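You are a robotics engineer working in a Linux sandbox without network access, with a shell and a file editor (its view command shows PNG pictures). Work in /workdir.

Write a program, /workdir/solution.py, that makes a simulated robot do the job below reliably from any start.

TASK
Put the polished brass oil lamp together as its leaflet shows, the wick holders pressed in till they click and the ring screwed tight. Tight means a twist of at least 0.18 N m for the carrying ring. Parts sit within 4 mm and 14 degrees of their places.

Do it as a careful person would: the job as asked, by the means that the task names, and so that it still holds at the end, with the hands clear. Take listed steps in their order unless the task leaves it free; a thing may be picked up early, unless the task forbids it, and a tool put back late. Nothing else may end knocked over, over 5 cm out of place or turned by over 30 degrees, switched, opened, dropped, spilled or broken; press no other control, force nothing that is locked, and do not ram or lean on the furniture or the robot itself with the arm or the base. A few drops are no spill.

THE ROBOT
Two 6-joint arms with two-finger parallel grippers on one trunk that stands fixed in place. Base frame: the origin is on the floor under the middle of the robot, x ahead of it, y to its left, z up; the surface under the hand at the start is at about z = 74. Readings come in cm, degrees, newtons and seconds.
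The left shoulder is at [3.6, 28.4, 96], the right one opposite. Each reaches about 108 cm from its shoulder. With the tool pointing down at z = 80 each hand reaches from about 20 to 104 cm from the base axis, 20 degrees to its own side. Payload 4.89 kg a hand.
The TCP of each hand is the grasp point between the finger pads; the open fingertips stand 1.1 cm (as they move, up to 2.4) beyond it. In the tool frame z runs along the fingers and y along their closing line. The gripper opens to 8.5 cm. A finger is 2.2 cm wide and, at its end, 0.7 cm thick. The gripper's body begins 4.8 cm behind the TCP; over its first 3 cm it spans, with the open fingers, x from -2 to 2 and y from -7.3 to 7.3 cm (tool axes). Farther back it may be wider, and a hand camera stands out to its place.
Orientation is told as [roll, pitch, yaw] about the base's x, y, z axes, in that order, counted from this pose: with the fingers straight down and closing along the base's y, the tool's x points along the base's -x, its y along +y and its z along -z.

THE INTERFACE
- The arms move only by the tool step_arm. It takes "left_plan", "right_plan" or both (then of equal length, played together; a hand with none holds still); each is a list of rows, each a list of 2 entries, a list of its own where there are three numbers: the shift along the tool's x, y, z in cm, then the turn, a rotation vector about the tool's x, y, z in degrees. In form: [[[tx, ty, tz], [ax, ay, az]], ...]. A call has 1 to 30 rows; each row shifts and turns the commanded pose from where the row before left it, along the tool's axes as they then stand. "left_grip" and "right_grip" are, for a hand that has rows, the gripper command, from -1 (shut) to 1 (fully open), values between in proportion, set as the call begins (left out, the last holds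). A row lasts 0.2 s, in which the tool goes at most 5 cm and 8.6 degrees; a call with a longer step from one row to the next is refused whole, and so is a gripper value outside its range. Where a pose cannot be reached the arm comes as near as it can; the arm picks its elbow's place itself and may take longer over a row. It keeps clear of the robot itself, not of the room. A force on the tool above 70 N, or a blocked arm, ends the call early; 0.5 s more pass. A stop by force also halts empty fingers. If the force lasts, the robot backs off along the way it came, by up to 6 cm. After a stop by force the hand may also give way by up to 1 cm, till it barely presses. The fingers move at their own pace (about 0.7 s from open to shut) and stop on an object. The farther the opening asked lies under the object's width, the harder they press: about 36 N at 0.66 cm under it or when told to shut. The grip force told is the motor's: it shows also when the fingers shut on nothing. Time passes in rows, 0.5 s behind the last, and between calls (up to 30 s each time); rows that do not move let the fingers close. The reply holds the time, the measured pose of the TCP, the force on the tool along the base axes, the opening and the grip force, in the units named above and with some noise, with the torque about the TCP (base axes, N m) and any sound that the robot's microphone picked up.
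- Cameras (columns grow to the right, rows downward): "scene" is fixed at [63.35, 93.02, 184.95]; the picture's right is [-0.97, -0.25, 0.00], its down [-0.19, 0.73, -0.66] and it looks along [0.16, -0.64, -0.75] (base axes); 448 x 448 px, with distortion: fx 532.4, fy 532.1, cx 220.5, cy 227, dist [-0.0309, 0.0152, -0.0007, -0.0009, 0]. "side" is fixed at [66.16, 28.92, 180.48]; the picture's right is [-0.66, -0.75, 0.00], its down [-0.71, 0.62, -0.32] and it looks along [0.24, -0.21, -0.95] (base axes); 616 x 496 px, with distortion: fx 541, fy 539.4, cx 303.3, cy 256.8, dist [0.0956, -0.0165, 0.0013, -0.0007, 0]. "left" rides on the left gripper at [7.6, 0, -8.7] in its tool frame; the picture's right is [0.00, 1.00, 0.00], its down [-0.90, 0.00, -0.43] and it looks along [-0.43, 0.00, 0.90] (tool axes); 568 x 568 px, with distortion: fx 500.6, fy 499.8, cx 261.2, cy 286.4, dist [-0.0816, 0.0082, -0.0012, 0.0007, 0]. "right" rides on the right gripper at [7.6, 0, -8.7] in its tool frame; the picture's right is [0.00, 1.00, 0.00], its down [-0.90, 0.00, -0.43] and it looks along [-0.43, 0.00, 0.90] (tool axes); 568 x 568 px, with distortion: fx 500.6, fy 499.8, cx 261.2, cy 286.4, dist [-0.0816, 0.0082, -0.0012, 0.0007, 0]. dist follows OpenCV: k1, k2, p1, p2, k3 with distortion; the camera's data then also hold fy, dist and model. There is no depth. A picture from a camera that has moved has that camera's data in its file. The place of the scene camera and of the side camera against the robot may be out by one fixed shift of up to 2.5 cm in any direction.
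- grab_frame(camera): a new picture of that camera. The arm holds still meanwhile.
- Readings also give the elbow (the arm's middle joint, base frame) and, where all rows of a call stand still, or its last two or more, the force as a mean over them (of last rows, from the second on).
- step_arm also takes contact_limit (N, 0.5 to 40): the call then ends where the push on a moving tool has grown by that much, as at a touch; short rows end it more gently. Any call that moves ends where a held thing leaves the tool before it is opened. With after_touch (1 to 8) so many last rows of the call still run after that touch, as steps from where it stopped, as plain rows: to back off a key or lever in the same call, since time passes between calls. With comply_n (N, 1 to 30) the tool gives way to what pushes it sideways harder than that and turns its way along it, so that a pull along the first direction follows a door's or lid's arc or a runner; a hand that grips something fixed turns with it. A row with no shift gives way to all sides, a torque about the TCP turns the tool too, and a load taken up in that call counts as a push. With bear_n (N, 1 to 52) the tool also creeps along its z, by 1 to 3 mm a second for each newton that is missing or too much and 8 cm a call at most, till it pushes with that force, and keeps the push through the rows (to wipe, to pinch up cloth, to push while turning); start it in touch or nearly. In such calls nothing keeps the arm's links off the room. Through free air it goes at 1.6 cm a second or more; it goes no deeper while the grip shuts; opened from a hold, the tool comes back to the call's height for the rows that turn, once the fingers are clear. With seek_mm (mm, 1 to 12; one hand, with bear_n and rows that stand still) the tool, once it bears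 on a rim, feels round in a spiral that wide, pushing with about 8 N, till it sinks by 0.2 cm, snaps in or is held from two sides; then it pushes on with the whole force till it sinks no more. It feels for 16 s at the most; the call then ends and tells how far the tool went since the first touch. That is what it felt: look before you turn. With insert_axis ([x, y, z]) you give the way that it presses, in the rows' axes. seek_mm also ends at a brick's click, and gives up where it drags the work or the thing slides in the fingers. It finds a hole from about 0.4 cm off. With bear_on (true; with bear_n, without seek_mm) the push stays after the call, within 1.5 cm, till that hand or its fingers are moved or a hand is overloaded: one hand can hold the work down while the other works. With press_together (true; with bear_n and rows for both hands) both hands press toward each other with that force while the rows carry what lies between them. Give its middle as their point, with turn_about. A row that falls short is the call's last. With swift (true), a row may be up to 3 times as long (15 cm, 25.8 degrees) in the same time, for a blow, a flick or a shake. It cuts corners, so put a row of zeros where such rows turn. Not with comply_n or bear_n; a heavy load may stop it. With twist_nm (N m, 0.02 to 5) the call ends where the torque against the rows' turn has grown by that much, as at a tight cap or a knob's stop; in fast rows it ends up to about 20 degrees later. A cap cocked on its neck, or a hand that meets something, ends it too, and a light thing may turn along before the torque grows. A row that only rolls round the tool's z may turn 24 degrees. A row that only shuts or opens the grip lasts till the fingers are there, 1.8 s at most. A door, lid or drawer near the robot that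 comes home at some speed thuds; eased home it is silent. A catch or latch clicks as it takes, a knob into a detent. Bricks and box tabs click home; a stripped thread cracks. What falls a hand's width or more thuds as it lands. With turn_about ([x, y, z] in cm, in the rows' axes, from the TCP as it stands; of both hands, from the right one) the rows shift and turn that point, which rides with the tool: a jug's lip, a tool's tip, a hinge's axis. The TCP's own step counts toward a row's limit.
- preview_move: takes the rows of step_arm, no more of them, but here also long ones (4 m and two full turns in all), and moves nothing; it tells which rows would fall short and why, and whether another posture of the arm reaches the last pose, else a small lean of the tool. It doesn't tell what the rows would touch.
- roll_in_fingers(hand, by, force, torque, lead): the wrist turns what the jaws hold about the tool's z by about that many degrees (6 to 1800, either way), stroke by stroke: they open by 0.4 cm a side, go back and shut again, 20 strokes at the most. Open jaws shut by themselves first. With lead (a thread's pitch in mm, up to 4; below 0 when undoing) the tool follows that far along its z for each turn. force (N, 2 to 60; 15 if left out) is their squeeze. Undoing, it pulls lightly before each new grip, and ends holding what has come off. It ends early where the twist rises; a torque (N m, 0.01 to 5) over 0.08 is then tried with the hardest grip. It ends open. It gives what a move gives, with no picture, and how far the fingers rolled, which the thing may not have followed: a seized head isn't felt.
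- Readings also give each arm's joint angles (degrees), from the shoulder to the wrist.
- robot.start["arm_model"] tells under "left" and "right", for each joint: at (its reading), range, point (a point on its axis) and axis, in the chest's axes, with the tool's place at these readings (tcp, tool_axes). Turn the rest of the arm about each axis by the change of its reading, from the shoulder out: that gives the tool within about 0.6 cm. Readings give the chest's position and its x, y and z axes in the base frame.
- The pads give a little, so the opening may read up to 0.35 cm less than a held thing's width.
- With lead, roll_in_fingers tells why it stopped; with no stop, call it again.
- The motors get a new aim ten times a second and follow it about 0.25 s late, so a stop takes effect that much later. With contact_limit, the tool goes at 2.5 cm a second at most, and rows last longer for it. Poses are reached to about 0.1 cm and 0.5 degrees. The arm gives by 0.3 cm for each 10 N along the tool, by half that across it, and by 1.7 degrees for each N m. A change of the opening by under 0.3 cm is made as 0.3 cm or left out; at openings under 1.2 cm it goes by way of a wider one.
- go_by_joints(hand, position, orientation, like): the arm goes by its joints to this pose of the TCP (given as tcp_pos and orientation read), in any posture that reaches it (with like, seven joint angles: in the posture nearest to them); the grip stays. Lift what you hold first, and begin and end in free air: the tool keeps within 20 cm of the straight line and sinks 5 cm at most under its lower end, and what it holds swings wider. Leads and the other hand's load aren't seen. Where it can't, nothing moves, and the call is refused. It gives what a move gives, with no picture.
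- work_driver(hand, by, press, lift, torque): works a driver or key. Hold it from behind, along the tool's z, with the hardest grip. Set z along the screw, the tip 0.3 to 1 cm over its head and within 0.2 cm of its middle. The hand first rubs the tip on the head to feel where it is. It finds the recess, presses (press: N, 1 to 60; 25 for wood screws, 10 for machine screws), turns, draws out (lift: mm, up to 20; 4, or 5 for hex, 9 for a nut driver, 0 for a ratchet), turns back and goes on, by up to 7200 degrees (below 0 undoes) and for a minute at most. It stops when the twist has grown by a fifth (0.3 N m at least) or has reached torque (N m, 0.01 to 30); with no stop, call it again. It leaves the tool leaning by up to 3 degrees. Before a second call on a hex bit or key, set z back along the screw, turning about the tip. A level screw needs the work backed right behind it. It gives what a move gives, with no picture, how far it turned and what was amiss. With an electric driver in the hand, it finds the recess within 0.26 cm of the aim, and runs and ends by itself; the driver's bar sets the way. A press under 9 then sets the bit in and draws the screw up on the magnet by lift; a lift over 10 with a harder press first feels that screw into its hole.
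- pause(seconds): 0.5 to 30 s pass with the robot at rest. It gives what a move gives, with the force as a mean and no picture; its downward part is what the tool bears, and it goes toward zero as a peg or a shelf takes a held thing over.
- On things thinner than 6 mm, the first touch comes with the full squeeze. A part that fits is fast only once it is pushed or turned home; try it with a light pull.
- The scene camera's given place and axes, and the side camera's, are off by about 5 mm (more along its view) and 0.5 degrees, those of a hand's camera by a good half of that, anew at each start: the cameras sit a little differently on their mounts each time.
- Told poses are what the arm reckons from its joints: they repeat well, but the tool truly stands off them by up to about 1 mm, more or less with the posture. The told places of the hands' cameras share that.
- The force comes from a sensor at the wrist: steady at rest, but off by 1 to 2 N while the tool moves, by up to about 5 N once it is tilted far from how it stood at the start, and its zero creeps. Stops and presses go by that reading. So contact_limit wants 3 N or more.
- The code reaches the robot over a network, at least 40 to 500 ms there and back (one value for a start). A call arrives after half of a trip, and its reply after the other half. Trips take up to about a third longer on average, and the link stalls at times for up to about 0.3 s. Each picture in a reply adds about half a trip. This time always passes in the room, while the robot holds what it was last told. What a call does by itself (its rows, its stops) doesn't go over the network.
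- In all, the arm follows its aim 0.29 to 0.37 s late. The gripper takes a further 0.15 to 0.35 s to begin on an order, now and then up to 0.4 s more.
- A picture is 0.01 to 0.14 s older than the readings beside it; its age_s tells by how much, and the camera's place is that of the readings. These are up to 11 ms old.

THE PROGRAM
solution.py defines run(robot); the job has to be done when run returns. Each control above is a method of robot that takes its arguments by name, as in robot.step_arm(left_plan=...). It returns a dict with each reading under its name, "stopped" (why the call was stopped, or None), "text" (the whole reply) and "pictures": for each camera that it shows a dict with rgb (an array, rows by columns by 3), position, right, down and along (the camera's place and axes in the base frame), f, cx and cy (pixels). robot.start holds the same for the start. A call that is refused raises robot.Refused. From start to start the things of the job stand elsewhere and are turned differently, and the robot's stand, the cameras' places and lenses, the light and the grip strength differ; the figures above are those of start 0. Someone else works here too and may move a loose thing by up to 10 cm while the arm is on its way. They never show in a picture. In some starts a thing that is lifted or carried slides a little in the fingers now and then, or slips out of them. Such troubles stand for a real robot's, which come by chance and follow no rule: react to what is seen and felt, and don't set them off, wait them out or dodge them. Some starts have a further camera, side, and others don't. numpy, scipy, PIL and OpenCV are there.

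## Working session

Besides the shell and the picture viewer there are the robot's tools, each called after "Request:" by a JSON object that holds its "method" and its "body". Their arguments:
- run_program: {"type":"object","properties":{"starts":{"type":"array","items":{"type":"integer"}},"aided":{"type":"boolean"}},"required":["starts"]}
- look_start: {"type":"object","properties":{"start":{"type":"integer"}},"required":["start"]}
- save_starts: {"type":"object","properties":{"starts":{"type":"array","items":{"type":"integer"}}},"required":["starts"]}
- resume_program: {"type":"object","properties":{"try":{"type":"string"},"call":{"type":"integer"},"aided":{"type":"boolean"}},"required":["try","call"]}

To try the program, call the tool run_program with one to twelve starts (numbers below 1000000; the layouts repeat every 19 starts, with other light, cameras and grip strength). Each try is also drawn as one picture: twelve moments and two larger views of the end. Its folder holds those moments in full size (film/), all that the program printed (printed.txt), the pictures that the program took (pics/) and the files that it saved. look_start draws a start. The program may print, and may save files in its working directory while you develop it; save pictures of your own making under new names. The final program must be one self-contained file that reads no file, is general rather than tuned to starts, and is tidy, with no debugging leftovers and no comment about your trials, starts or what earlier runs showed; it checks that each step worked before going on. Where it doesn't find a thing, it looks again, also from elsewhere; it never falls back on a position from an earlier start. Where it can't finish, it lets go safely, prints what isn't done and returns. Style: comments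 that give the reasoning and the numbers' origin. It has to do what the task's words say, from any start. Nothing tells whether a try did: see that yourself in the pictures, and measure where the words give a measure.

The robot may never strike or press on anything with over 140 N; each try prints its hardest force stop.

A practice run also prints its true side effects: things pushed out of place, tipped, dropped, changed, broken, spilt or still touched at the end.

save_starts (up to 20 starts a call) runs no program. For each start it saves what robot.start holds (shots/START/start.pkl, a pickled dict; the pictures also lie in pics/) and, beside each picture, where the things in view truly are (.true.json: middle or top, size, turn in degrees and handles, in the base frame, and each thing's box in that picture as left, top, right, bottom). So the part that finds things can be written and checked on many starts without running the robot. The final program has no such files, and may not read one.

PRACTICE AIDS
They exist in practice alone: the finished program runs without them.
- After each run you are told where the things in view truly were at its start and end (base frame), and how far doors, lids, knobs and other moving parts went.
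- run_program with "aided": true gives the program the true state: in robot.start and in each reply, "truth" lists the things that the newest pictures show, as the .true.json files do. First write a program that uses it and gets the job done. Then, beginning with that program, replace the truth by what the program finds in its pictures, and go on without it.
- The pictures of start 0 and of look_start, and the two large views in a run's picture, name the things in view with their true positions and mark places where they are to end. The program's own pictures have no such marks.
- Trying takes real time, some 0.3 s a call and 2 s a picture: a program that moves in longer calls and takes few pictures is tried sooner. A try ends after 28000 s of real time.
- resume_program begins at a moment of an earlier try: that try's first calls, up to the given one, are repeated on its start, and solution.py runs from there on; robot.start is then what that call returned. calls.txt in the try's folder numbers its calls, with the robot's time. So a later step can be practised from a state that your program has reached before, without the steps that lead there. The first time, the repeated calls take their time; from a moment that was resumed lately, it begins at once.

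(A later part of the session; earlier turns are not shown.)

Request:
{"method": "run_program", "body": {"starts": [0,1,2,3,4,5,6,7,8,9,10,11], "aided": true}}

```text
start 0: the program ran to its end; ended at 63 s after 38 calls; force stops 0; side effects: none; picture: runs/007_start0/film.png
truly, at the start (base frame, cm): baluster middle [75.8, 8.1, 76.3], turned -89.0 degrees; drip pan middle [87.3, 26.9, 74.9], turned 92.0 degrees; shade bracket middle [88.2, 45.2, 74.7], turned 58.0 degrees; oil font middle [92.2, -17.6, 75.8], turned -51.0 degrees; font lid middle [77.5, 40.2, 76.1], turned 122.0 degrees; lamp shade middle [90.0, -29.2, 78.6], turned -90.0 degrees; lamp shade middle [90.0, -34.8, 78.6], turned -90.0 degrees; wick holder middle [75.7, 19.2, 74.7], turned 57.0 degrees; wick holder middle [79.1, -34.2, 74.7], turned 119.0 degrees; wick holder middle [74.7, 1.5, 74.7], turned -101.0 degrees; wick holder middle [87.9, -6.0, 74.7], turned 154.0 degrees; carrying ring middle [78.0, -24.2, 74.9], turned 113.0 degrees; lamp foot middle [86.0, 5.0, 83.5], turned -90.0 degrees
truly, at the end (base frame, cm): baluster middle [75.8, 8.1, 76.3], turned -89.0 degrees; drip pan middle [87.3, 26.9, 74.9], turned 92.0 degrees; shade bracket middle [88.2, 45.2, 74.7], turned 58.0 degrees; oil font middle [92.2, -17.6, 75.8], turned -51.0 degrees; font lid middle [77.5, 40.2, 76.1], turned 122.0 degrees; lamp shade middle [90.0, -29.2, 78.6], turned -90.0 degrees; lamp shade middle [90.0, -34.8, 78.6], turned -90.0 degrees; wick holder middle [75.7, 19.2, 74.7], turned 57.0 degrees; wick holder middle [79.1, -34.2, 74.7], turned 119.0 degrees; wick holder middle [74.7, 1.5, 74.7], turned -101.0 degrees; wick holder middle [87.9, -6.0, 74.7], turned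 154.0 degrees; carrying ring middle [78.0, -24.2, 74.9], turned 113.0 degrees; lamp foot middle [86.0, 5.0, 83.5], turned -90.0 degrees

start 1: the program ran to its end; ended at 62 s after 38 calls; force stops 0; side effects: none; picture: runs/007_start1/film.png
truly, at the start (base frame, cm): baluster middle [73.5, 24.7, 76.3], turned -8.0 degrees; drip pan middle [89.0, 21.4, 74.9], turned 1.0 degrees; shade bracket middle [85.4, 36.3, 74.7], turned -161.0 degrees; oil font middle [65.3, -0.4, 75.8], turned 92.0 degrees; font lid middle [65.0, 23.9, 76.1], turned -167.0 degrees; lamp shade middle [85.0, -29.2, 78.6], turned -90.0 degrees; lamp shade middle [85.0, -34.8, 78.6], turned -90.0 degrees; wick holder middle [80.1, -5.0, 74.7], turned 43.0 degrees; wick holder middle [62.0, -22.2, 74.7], turned 87.0 degrees; wick holder middle [73.7, -7.0, 74.7], turned -65.0 degrees; wick holder middle [92.2, -19.5, 74.7], turned 153.0 degrees; carrying ring middle [82.5, -11.8, 74.9], turned -108.0 degrees; lamp foot middle [81.0, 5.0, 83.5], turned -90.0 degrees
truly, at the end (base frame, cm): baluster middle [73.5, 24.7, 76.3], turned -8.0 degrees; drip pan middle [89.0, 21.4, 74.9], turned 1.0 degrees; shade bracket middle [85.4, 36.3, 74.7], turned -161.0 degrees; oil font middle [65.3, -0.4, 75.8], turned 92.0 degrees; font lid middle [65.0, 23.9, 76.1], turned -167.0 degrees; lamp shade middle [85.0, -29.2, 78.6], turned -90.0 degrees; lamp shade middle [85.0, -34.8, 78.6], turned -90.0 degrees; wick holder middle [80.1, -5.0, 74.7], turned 43.0 degrees; wick holder middle [62.0, -22.2, 74.7], turned 87.0 degrees; wick holder middle [73.7, -7.0, 74.7], turned -65.0 degrees; wick holder middle [92.2, -19.5, 74.7], turned 153.0 degrees; carrying ring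 middle [82.5, -11.8, 74.9], turned -108.0 degrees; lamp foot middle [81.0, 5.0, 83.5], turned -90.0 degrees

start 2: the program ran to its end; ended at 64 s after 38 calls; force stops 0; side effects: none; picture: runs/007_start2/film.png
truly, at the start (base frame, cm): baluster middle [63.4, 15.0, 76.3], turned -5.0 degrees; drip pan middle [77.7, 32.7, 74.9], turned 90.0 degrees; shade bracket middle [81.9, 49.3, 74.7], turned -25.0 degrees; oil font middle [87.2, -0.5, 75.8], turned -91.0 degrees; font lid middle [67.8, 47.5, 76.1], turned -121.0 degrees; lamp shade middle [85.0, -19.2, 78.6], turned -90.0 degrees; lamp shade middle [85.0, -24.8, 78.6], turned -90.0 degrees; wick holder middle [95.9, 10.4, 74.7], turned 146.0 degrees; wick holder middle [68.9, 11.1, 74.7], turned 70.0 degrees; wick holder middle [67.9, 20.9, 74.7], turned 6.0 degrees; wick holder middle [82.4, -12.7, 74.7], turned 90.0 degrees; carrying ring middle [74.1, 0.1, 74.9], turned -68.0 degrees; lamp foot middle [81.0, 15.0, 83.5], turned -90.0 degrees
truly, at the end (base frame, cm): baluster middle [63.4, 15.0, 76.3], turned -5.0 degrees; drip pan middle [77.7, 32.7, 74.9], turned 90.0 degrees; shade bracket middle [81.9, 49.3, 74.7], turned -25.0 degrees; oil font middle [87.2, -0.5, 75.8], turned -91.0 degrees; font lid middle [67.8, 47.5, 76.1], turned -121.0 degrees; lamp shade middle [85.0, -19.2, 78.6], turned -90.0 degrees; lamp shade middle [85.0, -24.8, 78.6], turned -90.0 degrees; wick holder middle [95.9, 10.4, 74.7], turned 146.0 degrees; wick holder middle [68.9, 11.1, 74.7], turned 70.0 degrees; wick holder middle [67.9, 20.9, 74.7], turned 6.0 degrees; wick holder middle [82.4, -12.7, 74.7], turned 90.0 degrees; carrying ring middle [74.1, 0.1, 74.9], turned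 -68.0 degrees; lamp foot middle [81.0, 15.0, 83.5], turned -90.0 degrees

start 3: the program ran to its end; ended at 60 s after 38 calls; force stops 0; side effects: none; picture: runs/007_start3/film.png
truly, at the start (base frame, cm): baluster middle [74.9, 33.6, 76.3], turned 36.0 degrees; drip pan middle [92.0, 32.1, 74.9], turned -119.0 degrees; shade bracket middle [62.2, 42.2, 74.7], turned -103.0 degrees; oil font middle [90.4, -13.7, 75.8], turned 15.0 degrees; font lid middle [68.8, 11.0, 76.1], turned 116.0 degrees; lamp shade middle [85.0, -24.2, 78.6], turned -90.0 degrees; lamp shade middle [85.0, -29.8, 78.6], turned -90.0 degrees; wick holder middle [81.0, -15.3, 74.7], turned -15.0 degrees; wick holder middle [75.0, -7.4, 74.7], turned 98.0 degrees; wick holder middle [64.5, -25.0, 74.7], turned 88.0 degrees; wick holder middle [71.6, -4.4, 74.7], turned 91.0 degrees; carrying ring middle [61.0, 21.1, 74.9], turned 68.0 degrees; lamp foot middle [81.0, 10.0, 83.5], turned -90.0 degrees
truly, at the end (base frame, cm): baluster middle [74.9, 33.6, 76.3], turned 36.0 degrees; drip pan middle [92.0, 32.1, 74.9], turned -119.0 degrees; shade bracket middle [62.2, 42.2, 74.7], turned -103.0 degrees; oil font middle [90.4, -13.7, 75.8], turned 15.0 degrees; font lid middle [68.8, 11.0, 76.1], turned 116.0 degrees; lamp shade middle [85.0, -24.2, 78.6], turned -90.0 degrees; lamp shade middle [85.0, -29.8, 78.6], turned -90.0 degrees; wick holder middle [81.0, -15.3, 74.7], turned -15.0 degrees; wick holder middle [75.0, -7.4, 74.7], turned 98.0 degrees; wick holder middle [64.5, -25.0, 74.7], turned 88.0 degrees; wick holder middle [71.6, -4.4, 74.7], turned 91.0 degrees; carrying ring middle [61.0, 21.1, 74.9], turned 68.0 degrees; lamp foot middle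 [81.0, 10.0, 83.5], turned -90.0 degrees

start 4: the program ran to its end; ended at 56 s after 38 calls; force stops 0; side effects: none; picture: runs/007_start4/film.png
truly, at the start (base frame, cm): baluster middle [68.1, 51.3, 76.3], turned 77.0 degrees; drip pan middle [91.7, 33.3, 74.9], turned 171.0 degrees; shade bracket middle [90.9, 46.2, 74.7], turned -19.0 degrees; oil font middle [82.3, -2.9, 75.8], turned -6.0 degrees; font lid middle [82.0, 59.5, 76.1], turned 147.0 degrees; lamp shade middle [85.0, -19.2, 78.6], turned -90.0 degrees; lamp shade middle [85.0, -24.8, 78.6], turned -90.0 degrees; wick holder middle [92.9, -1.1, 74.7], turned -120.0 degrees; wick holder middle [64.8, 21.6, 74.7], turned -14.0 degrees; wick holder middle [79.2, -12.4, 74.7], turned -61.0 degrees; wick holder middle [61.8, -11.7, 74.7], turned -158.0 degrees; carrying ring middle [66.6, 4.8, 74.9], turned -161.0 degrees; lamp foot middle [81.0, 15.0, 83.5], turned -90.0 degrees
truly, at the end (base frame, cm): baluster middle [68.1, 51.3, 76.3], turned 77.0 degrees; drip pan middle [91.7, 33.3, 74.9], turned 171.0 degrees; shade bracket middle [90.9, 46.2, 74.7], turned -19.0 degrees; oil font middle [82.3, -2.9, 75.8], turned -6.0 degrees; font lid middle [82.0, 59.5, 76.1], turned 147.0 degrees; lamp shade middle [85.0, -19.2, 78.6], turned -90.0 degrees; lamp shade middle [85.0, -24.8, 78.6], turned -90.0 degrees; wick holder middle [92.9, -1.1, 74.7], turned -120.0 degrees; wick holder middle [64.8, 21.6, 74.7], turned -14.0 degrees; wick holder middle [79.2, -12.4, 74.7], turned -61.0 degrees; wick holder middle [61.8, -11.7, 74.7], turned -158.0 degrees; carrying ring middle [66.6, 4.8, 74.9], turned -161.0 degrees; lamp foot middle [81.0, 15.0, 83.5], turned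 -90.0 degrees

start 5: the program ran to its end; ended at 67 s after 38 calls; force stops 0; side effects: none; picture: runs/007_start5/film.png
truly, at the start (base frame, cm): baluster middle [65.6, 25.1, 76.3], turned 5.0 degrees; drip pan middle [78.6, 27.1, 74.9], turned 49.0 degrees; shade bracket middle [71.4, 40.3, 74.7], turned 179.0 degrees; oil font middle [87.2, -4.7, 75.8], turned 22.0 degrees; font lid middle [64.0, 18.4, 76.1], turned -77.0 degrees; lamp shade middle [85.0, -24.2, 78.6], turned -90.0 degrees; lamp shade middle [85.0, -29.8, 78.6], turned -90.0 degrees; wick holder middle [97.0, -22.3, 74.7], turned -156.0 degrees; wick holder middle [61.9, -7.6, 74.7], turned 136.0 degrees; wick holder middle [83.9, -15.2, 74.7], turned 128.0 degrees; wick holder middle [92.6, -33.7, 74.7], turned -13.0 degrees; carrying ring middle [94.6, 19.5, 74.9], turned 152.0 degrees; lamp foot middle [81.0, 10.0, 83.5], turned -90.0 degrees
truly, at the end (base frame, cm): baluster middle [65.6, 25.1, 76.3], turned 5.0 degrees; drip pan middle [78.6, 27.1, 74.9], turned 49.0 degrees; shade bracket middle [71.4, 40.3, 74.7], turned 179.0 degrees; oil font middle [87.2, -4.7, 75.8], turned 22.0 degrees; font lid middle [64.0, 18.4, 76.1], turned -77.0 degrees; lamp shade middle [85.0, -24.2, 78.6], turned -90.0 degrees; lamp shade middle [85.0, -29.8, 78.6], turned -90.0 degrees; wick holder middle [97.0, -22.3, 74.7], turned -156.0 degrees; wick holder middle [61.9, -7.6, 74.7], turned 136.0 degrees; wick holder middle [83.9, -15.2, 74.7], turned 128.0 degrees; wick holder middle [92.6, -33.7, 74.7], turned -13.0 degrees; carrying ring middle [94.6, 19.5, 74.9], turned 152.0 degrees; lamp foot middle [81.0, 10.0, 83.5], turned -90.0 degrees

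start 6: the program ran to its end; ended at 63 s after 38 calls; force stops 0; side effects: none; picture: runs/007_start6/film.png
truly, at the start (base frame, cm): baluster middle [91.8, 9.4, 76.3], turned 120.0 degrees; drip pan middle [73.6, 24.1, 74.9], turned -105.0 degrees; shade bracket middle [91.6, 40.7, 74.7], turned -91.0 degrees; oil font middle [72.1, -41.0, 75.8], turned 161.0 degrees; font lid middle [101.7, 26.9, 76.1], turned -119.0 degrees; lamp shade middle [85.0, -29.2, 78.6], turned -90.0 degrees; lamp shade middle [85.0, -34.8, 78.6], turned -90.0 degrees; wick holder middle [67.4, -5.1, 74.7], turned -52.0 degrees; wick holder middle [61.8, -16.7, 74.7], turned 31.0 degrees; wick holder middle [82.8, -13.8, 74.7], turned -91.0 degrees; wick holder middle [67.1, 5.9, 74.7], turned -17.0 degrees; carrying ring middle [82.8, -6.6, 74.9], turned 139.0 degrees; lamp foot middle [81.0, 5.0, 83.5], turned -90.0 degrees
truly, at the end (base frame, cm): baluster middle [91.8, 9.4, 76.3], turned 120.0 degrees; drip pan middle [73.6, 24.1, 74.9], turned -105.0 degrees; shade bracket middle [91.6, 40.7, 74.7], turned -91.0 degrees; oil font middle [72.1, -41.0, 75.8], turned 161.0 degrees; font lid middle [101.7, 26.9, 76.1], turned -119.0 degrees; lamp shade middle [85.0, -29.2, 78.6], turned -90.0 degrees; lamp shade middle [85.0, -34.8, 78.6], turned -90.0 degrees; wick holder middle [67.4, -5.1, 74.7], turned -52.0 degrees; wick holder middle [61.8, -16.7, 74.7], turned 31.0 degrees; wick holder middle [82.8, -13.8, 74.7], turned -91.0 degrees; wick holder middle [67.1, 5.9, 74.7], turned -17.0 degrees; carrying ring middle [82.8, -6.6, 74.9], turned 139.0 degrees; lamp foot middle [81.0, 5.0, 83.5], turned -90.0 degrees; oil lamp leaflet middle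 [109.0, -4.6, 87.3], turned -83.0 degrees

start 7: the program ran to its end; ended at 63 s after 38 calls; force stops 0; side effects: none; picture: runs/007_start7/film.png
truly, at the start (base frame, cm): baluster middle [96.9, 49.1, 76.3], turned -29.0 degrees; drip pan middle [83.6, 36.2, 74.9], turned -9.0 degrees; shade bracket middle [61.2, 33.2, 74.7], turned 92.0 degrees; oil font middle [86.6, -10.3, 75.8], turned -100.0 degrees; font lid middle [69.4, 38.6, 76.1], turned -97.0 degrees; lamp shade middle [85.0, -24.2, 78.6], turned -90.0 degrees; lamp shade middle [85.0, -29.8, 78.6], turned -90.0 degrees; wick holder middle [70.7, 11.7, 74.7], turned -90.0 degrees; wick holder middle [67.9, 4.4, 74.7], turned 127.0 degrees; wick holder middle [74.7, -25.8, 74.7], turned 135.0 degrees; wick holder middle [75.2, 0.3, 74.7], turned 158.0 degrees; carrying ring middle [65.8, -29.2, 74.9], turned 6.0 degrees; lamp foot middle [81.0, 10.0, 83.5], turned -90.0 degrees
truly, at the end (base frame, cm): baluster middle [96.9, 49.1, 76.3], turned -29.0 degrees; drip pan middle [83.6, 36.2, 74.9], turned -9.0 degrees; shade bracket middle [61.2, 33.2, 74.7], turned 92.0 degrees; oil font middle [86.6, -10.3, 75.8], turned -100.0 degrees; font lid middle [69.4, 38.6, 76.1], turned -97.0 degrees; lamp shade middle [85.0, -24.2, 78.6], turned -90.0 degrees; lamp shade middle [85.0, -29.8, 78.6], turned -90.0 degrees; wick holder middle [70.7, 11.7, 74.7], turned -90.0 degrees; wick holder middle [67.9, 4.4, 74.7], turned 127.0 degrees; wick holder middle [74.7, -25.8, 74.7], turned 135.0 degrees; wick holder middle [75.2, 0.3, 74.7], turned 158.0 degrees; carrying ring middle [65.8, -29.2, 74.9], turned 6.0 degrees; lamp foot middle [81.0, 10.0, 83.5], turned -90.0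 degrees

start 8: the program ran to its end; ended at 62 s after 38 calls; force stops 0; side effects: none; picture: runs/007_start8/film.png
truly, at the start (base frame, cm): baluster middle [67.8, 26.6, 76.3], turned -121.0 degrees; drip pan middle [85.6, 25.8, 74.9], turned -89.0 degrees; shade bracket middle [86.9, 38.0, 74.7], turned 172.0 degrees; oil font middle [88.4, -6.6, 75.8], turned -32.0 degrees; font lid middle [62.2, 43.8, 76.1], turned 164.0 degrees; lamp shade middle [85.0, -24.2, 78.6], turned -90.0 degrees; lamp shade middle [85.0, -29.8, 78.6], turned -90.0 degrees; wick holder middle [92.7, 7.9, 74.7], turned 2.0 degrees; wick holder middle [77.4, -38.9, 74.7], turned 151.0 degrees; wick holder middle [84.2, -17.6, 74.7], turned -143.0 degrees; wick holder middle [70.8, 0.0, 74.7], turned 158.0 degrees; carrying ring middle [70.9, -30.8, 74.9], turned -41.0 degrees; lamp foot middle [81.0, 10.0, 83.5], turned -90.0 degrees
truly, at the end (base frame, cm): baluster middle [67.8, 26.6, 76.3], turned -121.0 degrees; drip pan middle [85.6, 25.8, 74.9], turned -89.0 degrees; shade bracket middle [86.9, 38.0, 74.7], turned 172.0 degrees; oil font middle [88.4, -6.6, 75.8], turned -32.0 degrees; font lid middle [62.2, 43.8, 76.1], turned 164.0 degrees; lamp shade middle [85.0, -24.2, 78.6], turned -90.0 degrees; lamp shade middle [85.0, -29.8, 78.6], turned -90.0 degrees; wick holder middle [92.7, 7.9, 74.7], turned 2.0 degrees; wick holder middle [77.4, -38.9, 74.7], turned 151.0 degrees; wick holder middle [84.2, -17.6, 74.7], turned -143.0 degrees; wick holder middle [70.8, 0.0, 74.7], turned 158.0 degrees; carrying ring middle [70.9, -30.8, 74.9], turned -41.0 degrees; lamp foot middle [81.0, 10.0, 83.5], turned -90.0 degrees

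start 9: the program ran to its end; ended at 64 s after 38 calls; force stops 0; side effects: none; picture: runs/007_start9/film.png
truly, at the start (base frame, cm): baluster middle [66.4, 6.3, 76.3], turned -85.0 degrees; drip pan middle [95.8, 34.8, 74.9], turned -135.0 degrees; shade bracket middle [72.2, 46.9, 74.7], turned -179.0 degrees; oil font middle [81.1, -12.3, 75.8], turned 59.0 degrees; font lid middle [66.7, 28.6, 76.1], turned -176.0 degrees; lamp shade middle [85.0, -29.2, 78.6], turned -90.0 degrees; lamp shade middle [85.0, -34.8, 78.6], turned -90.0 degrees; wick holder middle [69.8, 13.8, 74.7], turned -12.0 degrees; wick holder middle [64.6, -5.3, 74.7], turned -109.0 degrees; wick holder middle [93.2, -30.8, 74.7], turned 37.0 degrees; wick holder middle [63.2, -31.9, 74.7], turned -128.0 degrees; carrying ring middle [84.3, 20.8, 74.9], turned 160.0 degrees; lamp foot middle [81.0, 5.0, 83.5], turned -90.0 degrees
truly, at the end (base frame, cm): baluster middle [66.4, 6.3, 76.3], turned -85.0 degrees; drip pan middle [95.8, 34.8, 74.9], turned -135.0 degrees; shade bracket middle [72.2, 46.9, 74.7], turned -179.0 degrees; oil font middle [81.1, -12.3, 75.8], turned 59.0 degrees; font lid middle [66.7, 28.6, 76.1], turned -176.0 degrees; lamp shade middle [85.0, -29.2, 78.6], turned -90.0 degrees; lamp shade middle [85.0, -34.8, 78.6], turned -90.0 degrees; wick holder middle [69.8, 13.8, 74.7], turned -12.0 degrees; wick holder middle [64.6, -5.3, 74.7], turned -109.0 degrees; wick holder middle [93.2, -30.8, 74.7], turned 37.0 degrees; wick holder middle [63.2, -31.9, 74.7], turned -128.0 degrees; carrying ring middle [84.3, 20.8, 74.9], turned 160.0 degrees; oil lamp leaflet middle [103.3, -6.0, 87.3], turned -89.0 degrees; lamp foot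 middle [81.0, 5.0, 83.5], turned -90.0 degrees

start 10: the program ran to its end; ended at 72 s after 38 calls; force stops 0; side effects: none; picture: runs/007_start10/film.png
truly, at the start (base frame, cm): baluster middle [70.4, 12.2, 76.3], turned 93.0 degrees; drip pan middle [89.0, 31.6, 74.9], turned -65.0 degrees; shade bracket middle [90.3, 55.3, 74.7], turned 70.0 degrees; oil font middle [85.3, -9.4, 75.8], turned -157.0 degrees; font lid middle [73.9, 40.3, 76.1], turned 114.0 degrees; lamp shade middle [90.0, -19.2, 78.6], turned -90.0 degrees; lamp shade middle [90.0, -24.8, 78.6], turned -90.0 degrees; wick holder middle [80.1, -27.8, 74.7], turned -156.0 degrees; wick holder middle [98.9, 9.2, 74.7], turned 17.0 degrees; wick holder middle [66.4, 26.7, 74.7], turned -77.0 degrees; wick holder middle [66.5, -18.9, 74.7], turned 35.0 degrees; carrying ring middle [67.8, -2.0, 74.9], turned 172.0 degrees; lamp foot middle [86.0, 15.0, 83.5], turned -90.0 degrees
truly, at the end (base frame, cm): baluster middle [70.4, 12.2, 76.3], turned 93.0 degrees; drip pan middle [89.0, 31.6, 74.9], turned -65.0 degrees; shade bracket middle [90.3, 55.3, 74.7], turned 70.0 degrees; oil font middle [85.3, -9.4, 75.8], turned -157.0 degrees; font lid middle [73.9, 40.3, 76.1], turned 114.0 degrees; lamp shade middle [90.0, -19.2, 78.6], turned -90.0 degrees; lamp shade middle [90.0, -24.8, 78.6], turned -90.0 degrees; wick holder middle [80.1, -27.8, 74.7], turned -156.0 degrees; wick holder middle [98.9, 9.2, 74.7], turned 17.0 degrees; wick holder middle [66.4, 26.7, 74.7], turned -77.0 degrees; wick holder middle [66.5, -18.9, 74.7], turned 35.0 degrees; carrying ring middle [67.8, -2.0, 74.9], turned 172.0 degrees; lamp foot middle [86.0, 15.0, 83.5],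 turned -90.0 degrees

start 11: the program ran to its end; ended at 63 s after 38 calls; force stops 0; side effects: none; picture: runs/007_start11/film.png
truly, at the start (base frame, cm): baluster middle [72.8, 15.0, 76.3], turned 10.0 degrees; drip pan middle [93.2, 22.4, 74.9], turned 54.0 degrees; shade bracket middle [98.0, 45.6, 74.7], turned -166.0 degrees; oil font middle [86.2, -16.6, 75.8], turned 104.0 degrees; font lid middle [73.6, 29.0, 76.1], turned -77.0 degrees; lamp shade middle [90.0, -29.2, 78.6], turned -90.0 degrees; lamp shade middle [90.0, -34.8, 78.6], turned -90.0 degrees; wick holder middle [72.7, -7.6, 74.7], turned 158.0 degrees; wick holder middle [100.1, 0.2, 74.7], turned -60.0 degrees; wick holder middle [66.1, -26.3, 74.7], turned -105.0 degrees; wick holder middle [65.6, -18.6, 74.7], turned 68.0 degrees; carrying ring middle [73.6, 0.1, 74.9], turned -52.0 degrees; lamp foot middle [86.0, 5.0, 83.5], turned -90.0 degrees
truly, at the end (base frame, cm): baluster middle [72.8, 15.0, 76.3], turned 10.0 degrees; drip pan middle [93.2, 22.4, 74.9], turned 54.0 degrees; shade bracket middle [98.0, 45.6, 74.7], turned -166.0 degrees; oil font middle [86.2, -16.6, 75.8], turned 104.0 degrees; font lid middle [73.6, 29.0, 76.1], turned -77.0 degrees; lamp shade middle [90.0, -29.2, 78.6], turned -90.0 degrees; lamp shade middle [90.0, -34.8, 78.6], turned -90.0 degrees; wick holder middle [72.7, -7.6, 74.7], turned 158.0 degrees; wick holder middle [100.1, 0.2, 74.7], turned -60.0 degrees; wick holder middle [66.1, -26.3, 74.7], turned -105.0 degrees; wick holder middle [65.6, -18.6, 74.7], turned 68.0 degrees; carrying ring middle [73.6, 0.1, 74.9], turned -52.0 degrees; lamp foot middle [86.0, 5.0, 83.5], turned -90.0 degrees
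```

```bash
cd /workdir; ls; ls dev; wc -l dev/*.py
```

```text
dev
pics
runs
shots
solution.py
start0
tmp
base0.py
e1.py
e2.py
geomfit.py
grid.py
kin0.py
lib.py
m0_head.py
m1_mesh.py
m2_parts.py
m3_vision.py
m4_robot.py
m5_arms.py
mont.py
   78 dev/base0.py
   18 dev/e1.py
   19 dev/e2.py
  108 dev/geomfit.py
   25 dev/grid.py
   19 dev/kin0.py
   35 dev/lib.py
   83 dev/m0_head.py
   94 dev/m1_mesh.py
   87 dev/m2_parts.py
  150 dev/m3_vision.py
  155 dev/m4_robot.py
  136 dev/m5_arms.py
   17 dev/mont.py
 1024 total
```

```bash
cd /workdir/dev; cat m0_head.py m1_mesh.py m2_parts.py
```

```text
"""Put the brass oil lamp together as its leaflet shows.

Leaflet: 1 foot, 2 baluster, 3 drip pan, 4 shade bracket, 5 oil font, 6 font lid,
7 carrying ring (screwed on), 8 four wick holders (pressed in), 9 two shades.

The parts are found with the hand cameras by fitting the outlines of small mesh models.
Each grasp is chosen by trying hands, headings and leans against a model of the arm and
of what stands on the table. Units: cm, degrees, newtons; base frame unless said otherwise.
"""
import cv2
import numpy as np
from scipy import ndimage
from scipy.optimize import least_squares
from scipy.spatial import cKDTree
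from scipy.spatial.transform import Rotation

X, Y, Z = np.eye(3)
HANDS = ('left', 'right')


# ------------------------------------------------------------------ poses (4 x 4 matrices)

def vec(*values):
    return np.array(values, float)


def norm(v):
    return np.linalg.norm(v, axis=-1)


def unit(v):
    return np.asarray(v, float) / np.maximum(norm(v), 1e-12)[..., None]


def wrap(angle, period=360.0):
    return (angle + period / 2) % period - period / 2


def heading_of(v):
    return np.degrees(np.arctan2(v[1], v[0]))


def angle_between(a, b):
    return np.degrees(np.arccos(np.clip(unit(a) @ unit(b), -1, 1)))


def turn(axis, degrees=1.0):
    """Rotation matrix for the rotation vector axis * degrees."""
    return cv2.Rodrigues(np.radians(np.asarray(axis, float) * degrees))[0]


def rotvec(R):
    return Rotation.from_matrix(R).as_rotvec(degrees=True)


def pose(p=(0, 0, 0), R=np.eye(3)):
    T = np.eye(4)
    T[:3, :3], T[:3, 3] = R, p
    return T


def inverse(T):
    return pose(-T[:3, :3].T @ T[:3, 3], T[:3, :3].T)


def apply(T, points):
    return np.asarray(points, float) @ T[:3, :3].T + T[:3, 3]


def shifted(T, by):
    return pose(T[:3, 3] + by, T[:3, :3])


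def turned(T, R, about):
    return pose(about + R @ (T[:3, 3] - about), R @ T[:3, :3])


def blend(A, B, share):
    """The pose that lies this share of the way from A to B."""
    return pose(A[:3, 3] + share * (B[:3, 3] - A[:3, 3]),
                A[:3, :3] @ turn(rotvec(A[:3, :3].T @ B[:3, :3]), share))


# ------------------------------------------------------------------ meshes

NOTHING, BRASS, HOLE, COTTON, OIL, BLACK, WOOD = range(7)


class Mesh:
    """Triangles with a material each, from pieces (corners, triangles, material)."""

    def __init__(self, *pieces):
        first = np.cumsum([0] + [len(p[0]) for p in pieces])
        self.corners = np.vstack([p[0] for p in pieces])
        self.faces = np.vstack([np.asarray(p[1]) + n for p, n in zip(pieces, first)])
        self.material = np.concatenate([np.full(len(p[1]), p[2]) for p in pieces])
        sides = {}
        for n, (a, b, c) in enumerate(self.faces.tolist()):
            for ends in ((a, b), (b, c), (c, a)):
                sides.setdefault((min(ends), max(ends)), []).append(n)
        self.edges = np.array(list(sides))
        self.edge_faces = np.array([(f[0], f[-1]) for f in sides.values()])
        low, high = self.corners.min(0), self.corners.max(0)
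        self.middle = (low + high) / 2
        self.radius = norm(self.corners - self.middle).max()
        self._skin = None

    @property
    def skin(self):
        """Points over the surface, one to each 0.35 cm cell, for clearance checks."""
        if self._skin is None:
            tri = self.corners[self.faces]
            area = norm(np.cross(tri[:, 1] - tri[:, 0], tri[:, 2] - tri[:, 0])) / 2
            tri = np.repeat(tri, np.ceil(area * 40).astype(int), 0)
            weights = np.random.default_rng(0).dirichlet((1, 1, 1), len(tri))
            points = np.vstack([self.corners, np.einsum('nk,nkd->nd', weights, tri)])
            self._skin = points[np.unique(np.floor(points / 0.35), axis=0, return_index=True)[1]]
        return self._skin


def loft(rings, material, closed=False):
    """A skin over rings of equally many points (counter-clockwise, from the bottom up)."""
    rings = np.asarray(rings, float)
    m, n = rings.shape[:2]
    faces = []
    for i in range(m if closed else m - 1):
        for j in range(n):
            a, b = i * n + j, i * n + (j + 1) % n
            c, d = (i + 1) % m * n + (j + 1) % n, (i + 1) % m * n + j
            faces += [(a, b, c), (a, c, d)]
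    corners = rings.reshape(-1, 3)
    if not closed:
        corners = np.vstack([corners, rings[0].mean(0), rings[-1].mean(0)])
        for j in range(n):
            faces += [(m * n, (j + 1) % n, j), (m * n + 1, (m - 1) * n + j, (m - 1) * n + (j + 1) % n)]
    return corners, faces, material


def circle(r, z, x=0.0, y=0.0, n=24):
    a = np.arange(n) * 2 * np.pi / n
    return np.c_[x + r * np.cos(a), y + r * np.sin(a), np.full(n, z)]


def rectangle(hx, hy, z, x=0.0, y=0.0):
    return np.array([(x + i * hx, y + j * hy, z) for i, j in ((1, 1), (-1, 1), (-1, -1), (1, -1))])


def lathe(profile, x=0.0, y=0.0, material=BRASS, n=24):
    return loft([circle(r, z, x, y, n) for r, z in profile], material)


def box(hx, hy, z0, z1, x=0.0, y=0.0, material=BRASS):
    return loft([rectangle(hx, hy, z0, x, y), rectangle(hx, hy, z1, x, y)], material)


def patch(outline, material):
    """A one-sided flat spot, such as the dark mouth of a hole."""
    return np.asarray(outline), [(0, i, i + 1) for i in range(1, len(outline) - 1)], material


def placed(piece, T):
    return apply(T, piece[0]), piece[1], piece[2]


def bar(a, b, r):
    along = unit(np.subtract(b, a))
    side = unit(np.cross(along, Z if abs(along[2]) < 0.9 else X))
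    return placed(lathe([(r, 0), (r, norm(np.subtract(b, a)))], n=12),
                  pose(a, np.c_[side, np.cross(along, side), along]))


def hoop(radius, r, z):
    """A torus in the x-z plane."""
    return loft([apply(pose((0, 0, z), turn(Y, a)) @ pose((radius, 0, 0)), circle(r, 0, n=10)[::-1])
                 for a in np.arange(0, 360, 18.0)], BRASS, closed=True)


# ------------------------------------------------------------------ the parts
# Sizes were measured from close pictures. Each part's own z runs up its axis as it sits on
# the lamp, from its underside.

class Grip:
    """Where the pads meet a part: the point, the width there, the closing lines (None: any line
    across the axis) and the level (own z) that the pads must stay above."""

    def __init__(self, point, width, lines=None, floor=0.1, cost=0.0):
        self.point, self.width, self.lines, self.floor, self.cost = vec(*point), width, lines, floor, cost


class Kind:
    """A sort of thing. spin is the turn about its axis that changes nothing (0: any turn);
    leans are the tilts of that axis at which it can rest on the table."""

    def __init__(self, name, pieces, spin, grips=(), leans=(0,)):
        self.name, self.mesh, self.spin, self.grips = name, Mesh(*pieces), spin, grips
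        self.rests = [self.resting(lean) for lean in leans]

    def resting(self, lean):
        """Its pose with its middle over the origin and its lowest point at z = 0."""
        R = turn(X, lean)
        middle = R @ self.mesh.middle
        return pose((-middle[0], -middle[1], -(self.mesh.corners @ R[2]).min()), R)


ROD_TIP = 19.0                       # top of the rod over the table
SOCKET, SOCKET_TOP = 4.0, 3.4        # the font's sockets lie at (+-4, +-4), their mouths this high
PEG = 0.8                            # length of a wick holder's peg
SLOT, SLOT_TOP = 7.6, 1.4            # the bracket's slots lie this far out, their mouths this high
TAB = 1.35                           # length of a shade's tab, up to its collar
BLOCK_HOLES, BLOCK_TOP = (-6, -2, 2, 6), 1.5
RACK_SLOTS, RACK_TOP = (-2.8, 2.8), 1.65

FOOT = Kind('lamp foot', [
    lathe([(6.68, 0), (6.68, 0.33), (4.5, 1.38), (1.6, 2.3), (1.47, 2.31), (1.47, 2.65)], n=56),
    loft([rectangle(0.4, 0.4, 2), rectangle(0.4, 0.4, 17.2), rectangle(0.22, 0.22, 18.0)], BRASS),
    lathe([(0.25, 17.8), (0.25, ROD_TIP - 0.1), (0.2, ROD_TIP - 0.04)], n=12)], 90)
BALUSTER = Kind('baluster', [
    lathe([(1.47, 0), (1.47, 0.43), (1.0, 0.85), (1.53, 1.5), (1.72, 2.15), (1.45, 3.06), (1.03, 4.0),
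           (1.39, 4.2), (1.39, 4.6)]),
    patch(circle(0.62, 4.61), HOLE), patch(circle(0.62, -0.01)[::-1], HOLE)],
    0, [Grip((0, 0, 2.15), 3.45)], (0, 83, 97))
PAN = Kind('drip pan', [
    lathe([(5.26, 0), (6.15, 0.58), (6.15, 0.86), (5.0, 0.3)], n=56),
    lathe([(1.15, 0), (1.15, 1.8)]), patch(circle(0.62, 1.81), HOLE)],
    0, [Grip((0, 0, 1.45), 2.3, floor=0.55)])
BRACKET = Kind('shade bracket', [
    lathe([(1.2, 0), (1.2, 1.4)]), box(7.2, 0.28, 0.04, 0.96), patch(rectangle(0.45, 0.45, 1.41), HOLE),
    *[piece for x in (-SLOT, SLOT) for piece in (
        box(0.64, 0.94, 0, SLOT_TOP - 0.03, x), patch(rectangle(0.26, 0.55, SLOT_TOP - 0.02, x), HOLE))]],
    180, [Grip((0, 0, 0.95), 2.4, [Y], floor=0.15)])
FONT = Kind('oil font', [
    lathe([(1.85, 0), (2.3, 0.8), (2.81, 1.58), (2.88, 2.4), (2.51, 3.6)], n=32),
    patch(circle(2.19, 3.61, n=32), OIL), patch(circle(0.9, 3.62), BRASS), patch(rectangle(0.44, 0.44, 3.63), HOLE),
    *[placed(piece, pose(R=turn(Z, angle))) for angle in (45, 135, 225, 315) for piece in (
        lathe([(0.45, 1.8), (0.89, 2.6), (0.94, SOCKET_TOP)], SOCKET * 2 ** 0.5, n=20),
        patch(circle(0.34, SOCKET_TOP + 0.01, SOCKET * 2 ** 0.5, n=16), HOLE),
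        bar((2.4, 0, 1.55), (4.8, 0, 1.37), 0.48), bar((4.7, 0, 1.32), (5.66, 0, 1.78), 0.48))]],
    90, [Grip((0, 0, 2.1), 5.8, [X, Y], floor=0.5)])
LID = Kind('font lid', [
    lathe([(2.42, 0), (2.42, 0.7), (0.93, 1.78), (1.33, 2.39), (1.41, 3.03), (1.0, 3.8), (1.08, 3.91),
           (1.08, 4.2)], n=32),
    patch(circle(0.62, 4.21), HOLE), patch(circle(0.62, -0.01)[::-1], HOLE)],
    0, [Grip((0, 0, 2.85), 2.8, floor=1.5)], (0, 114))
RING = Kind('carrying ring', [
    lathe([(1.28, 0), (1.28, 0.97), (0.75, 1.07), (0.65, 1.5)]), hoop(1.7, 0.33, 3.33)],
    180, [Grip((0, 0, 3.33), 4.1, [X], floor=1.2)], (104, 0))
WICK = Kind('wick holder', [
    lathe([(0.22, 0), (0.27, 0.07), (0.27, PEG)], n=12), lathe([(0.72, PEG - 0.02), (0.72, 1.85), (0.36, 2.16)], n=20),
    lathe([(0.25, 2.16), (0.28, 2.78), (0.11, 3.1)], material=COTTON, n=12)],
    0, [Grip((0, 0, 1.55), 1.5, floor=PEG + 0.12)], (90,))
SHIELD = ((0.84, 2.18), (2.46, 4.03), (2.49, 7.28), (1.36, 7.09))       # half of a shade's outline
SHADE = Kind('lamp shade', [
    *[loft([[(x, y, z) for x, z in outline[::-1]] for y in (-0.1, 0.1)], BRASS) for outline in (
        [*SHIELD, *[(-x, z) for x, z in SHIELD[::-1]]], [(1.36, 7.09), (0, 8.67), (-1.36, 7.09)])],
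    box(0.74, 0.36, TAB, 2.29), box(0.48, 0.18, 0, TAB)],
    180, [Grip((0, 0, 7.2), 0.2, [Y], floor=6.3)], (90,))
BLOCK = Kind('wooden block', [
    box(8, 1.6, 0, BLOCK_TOP, material=WOOD), *[patch(circle(0.38, BLOCK_TOP + 0.01, x), HOLE) for x in BLOCK_HOLES]], 180)
RACK = Kind('shade rack', [box(1.8, 4.5, 0, RACK_TOP, material=WOOD)], 180)

STACK = (BALUSTER, PAN, BRACKET, FONT, LID, RING)           # the leaflet's order, steps 2 to 7
SEAT = dict(zip(STACK, 2.6 + np.cumsum([0, 4.6, 1.8, 1.4, 3.6, 4.2])))     # collar plus the parts' heights
```

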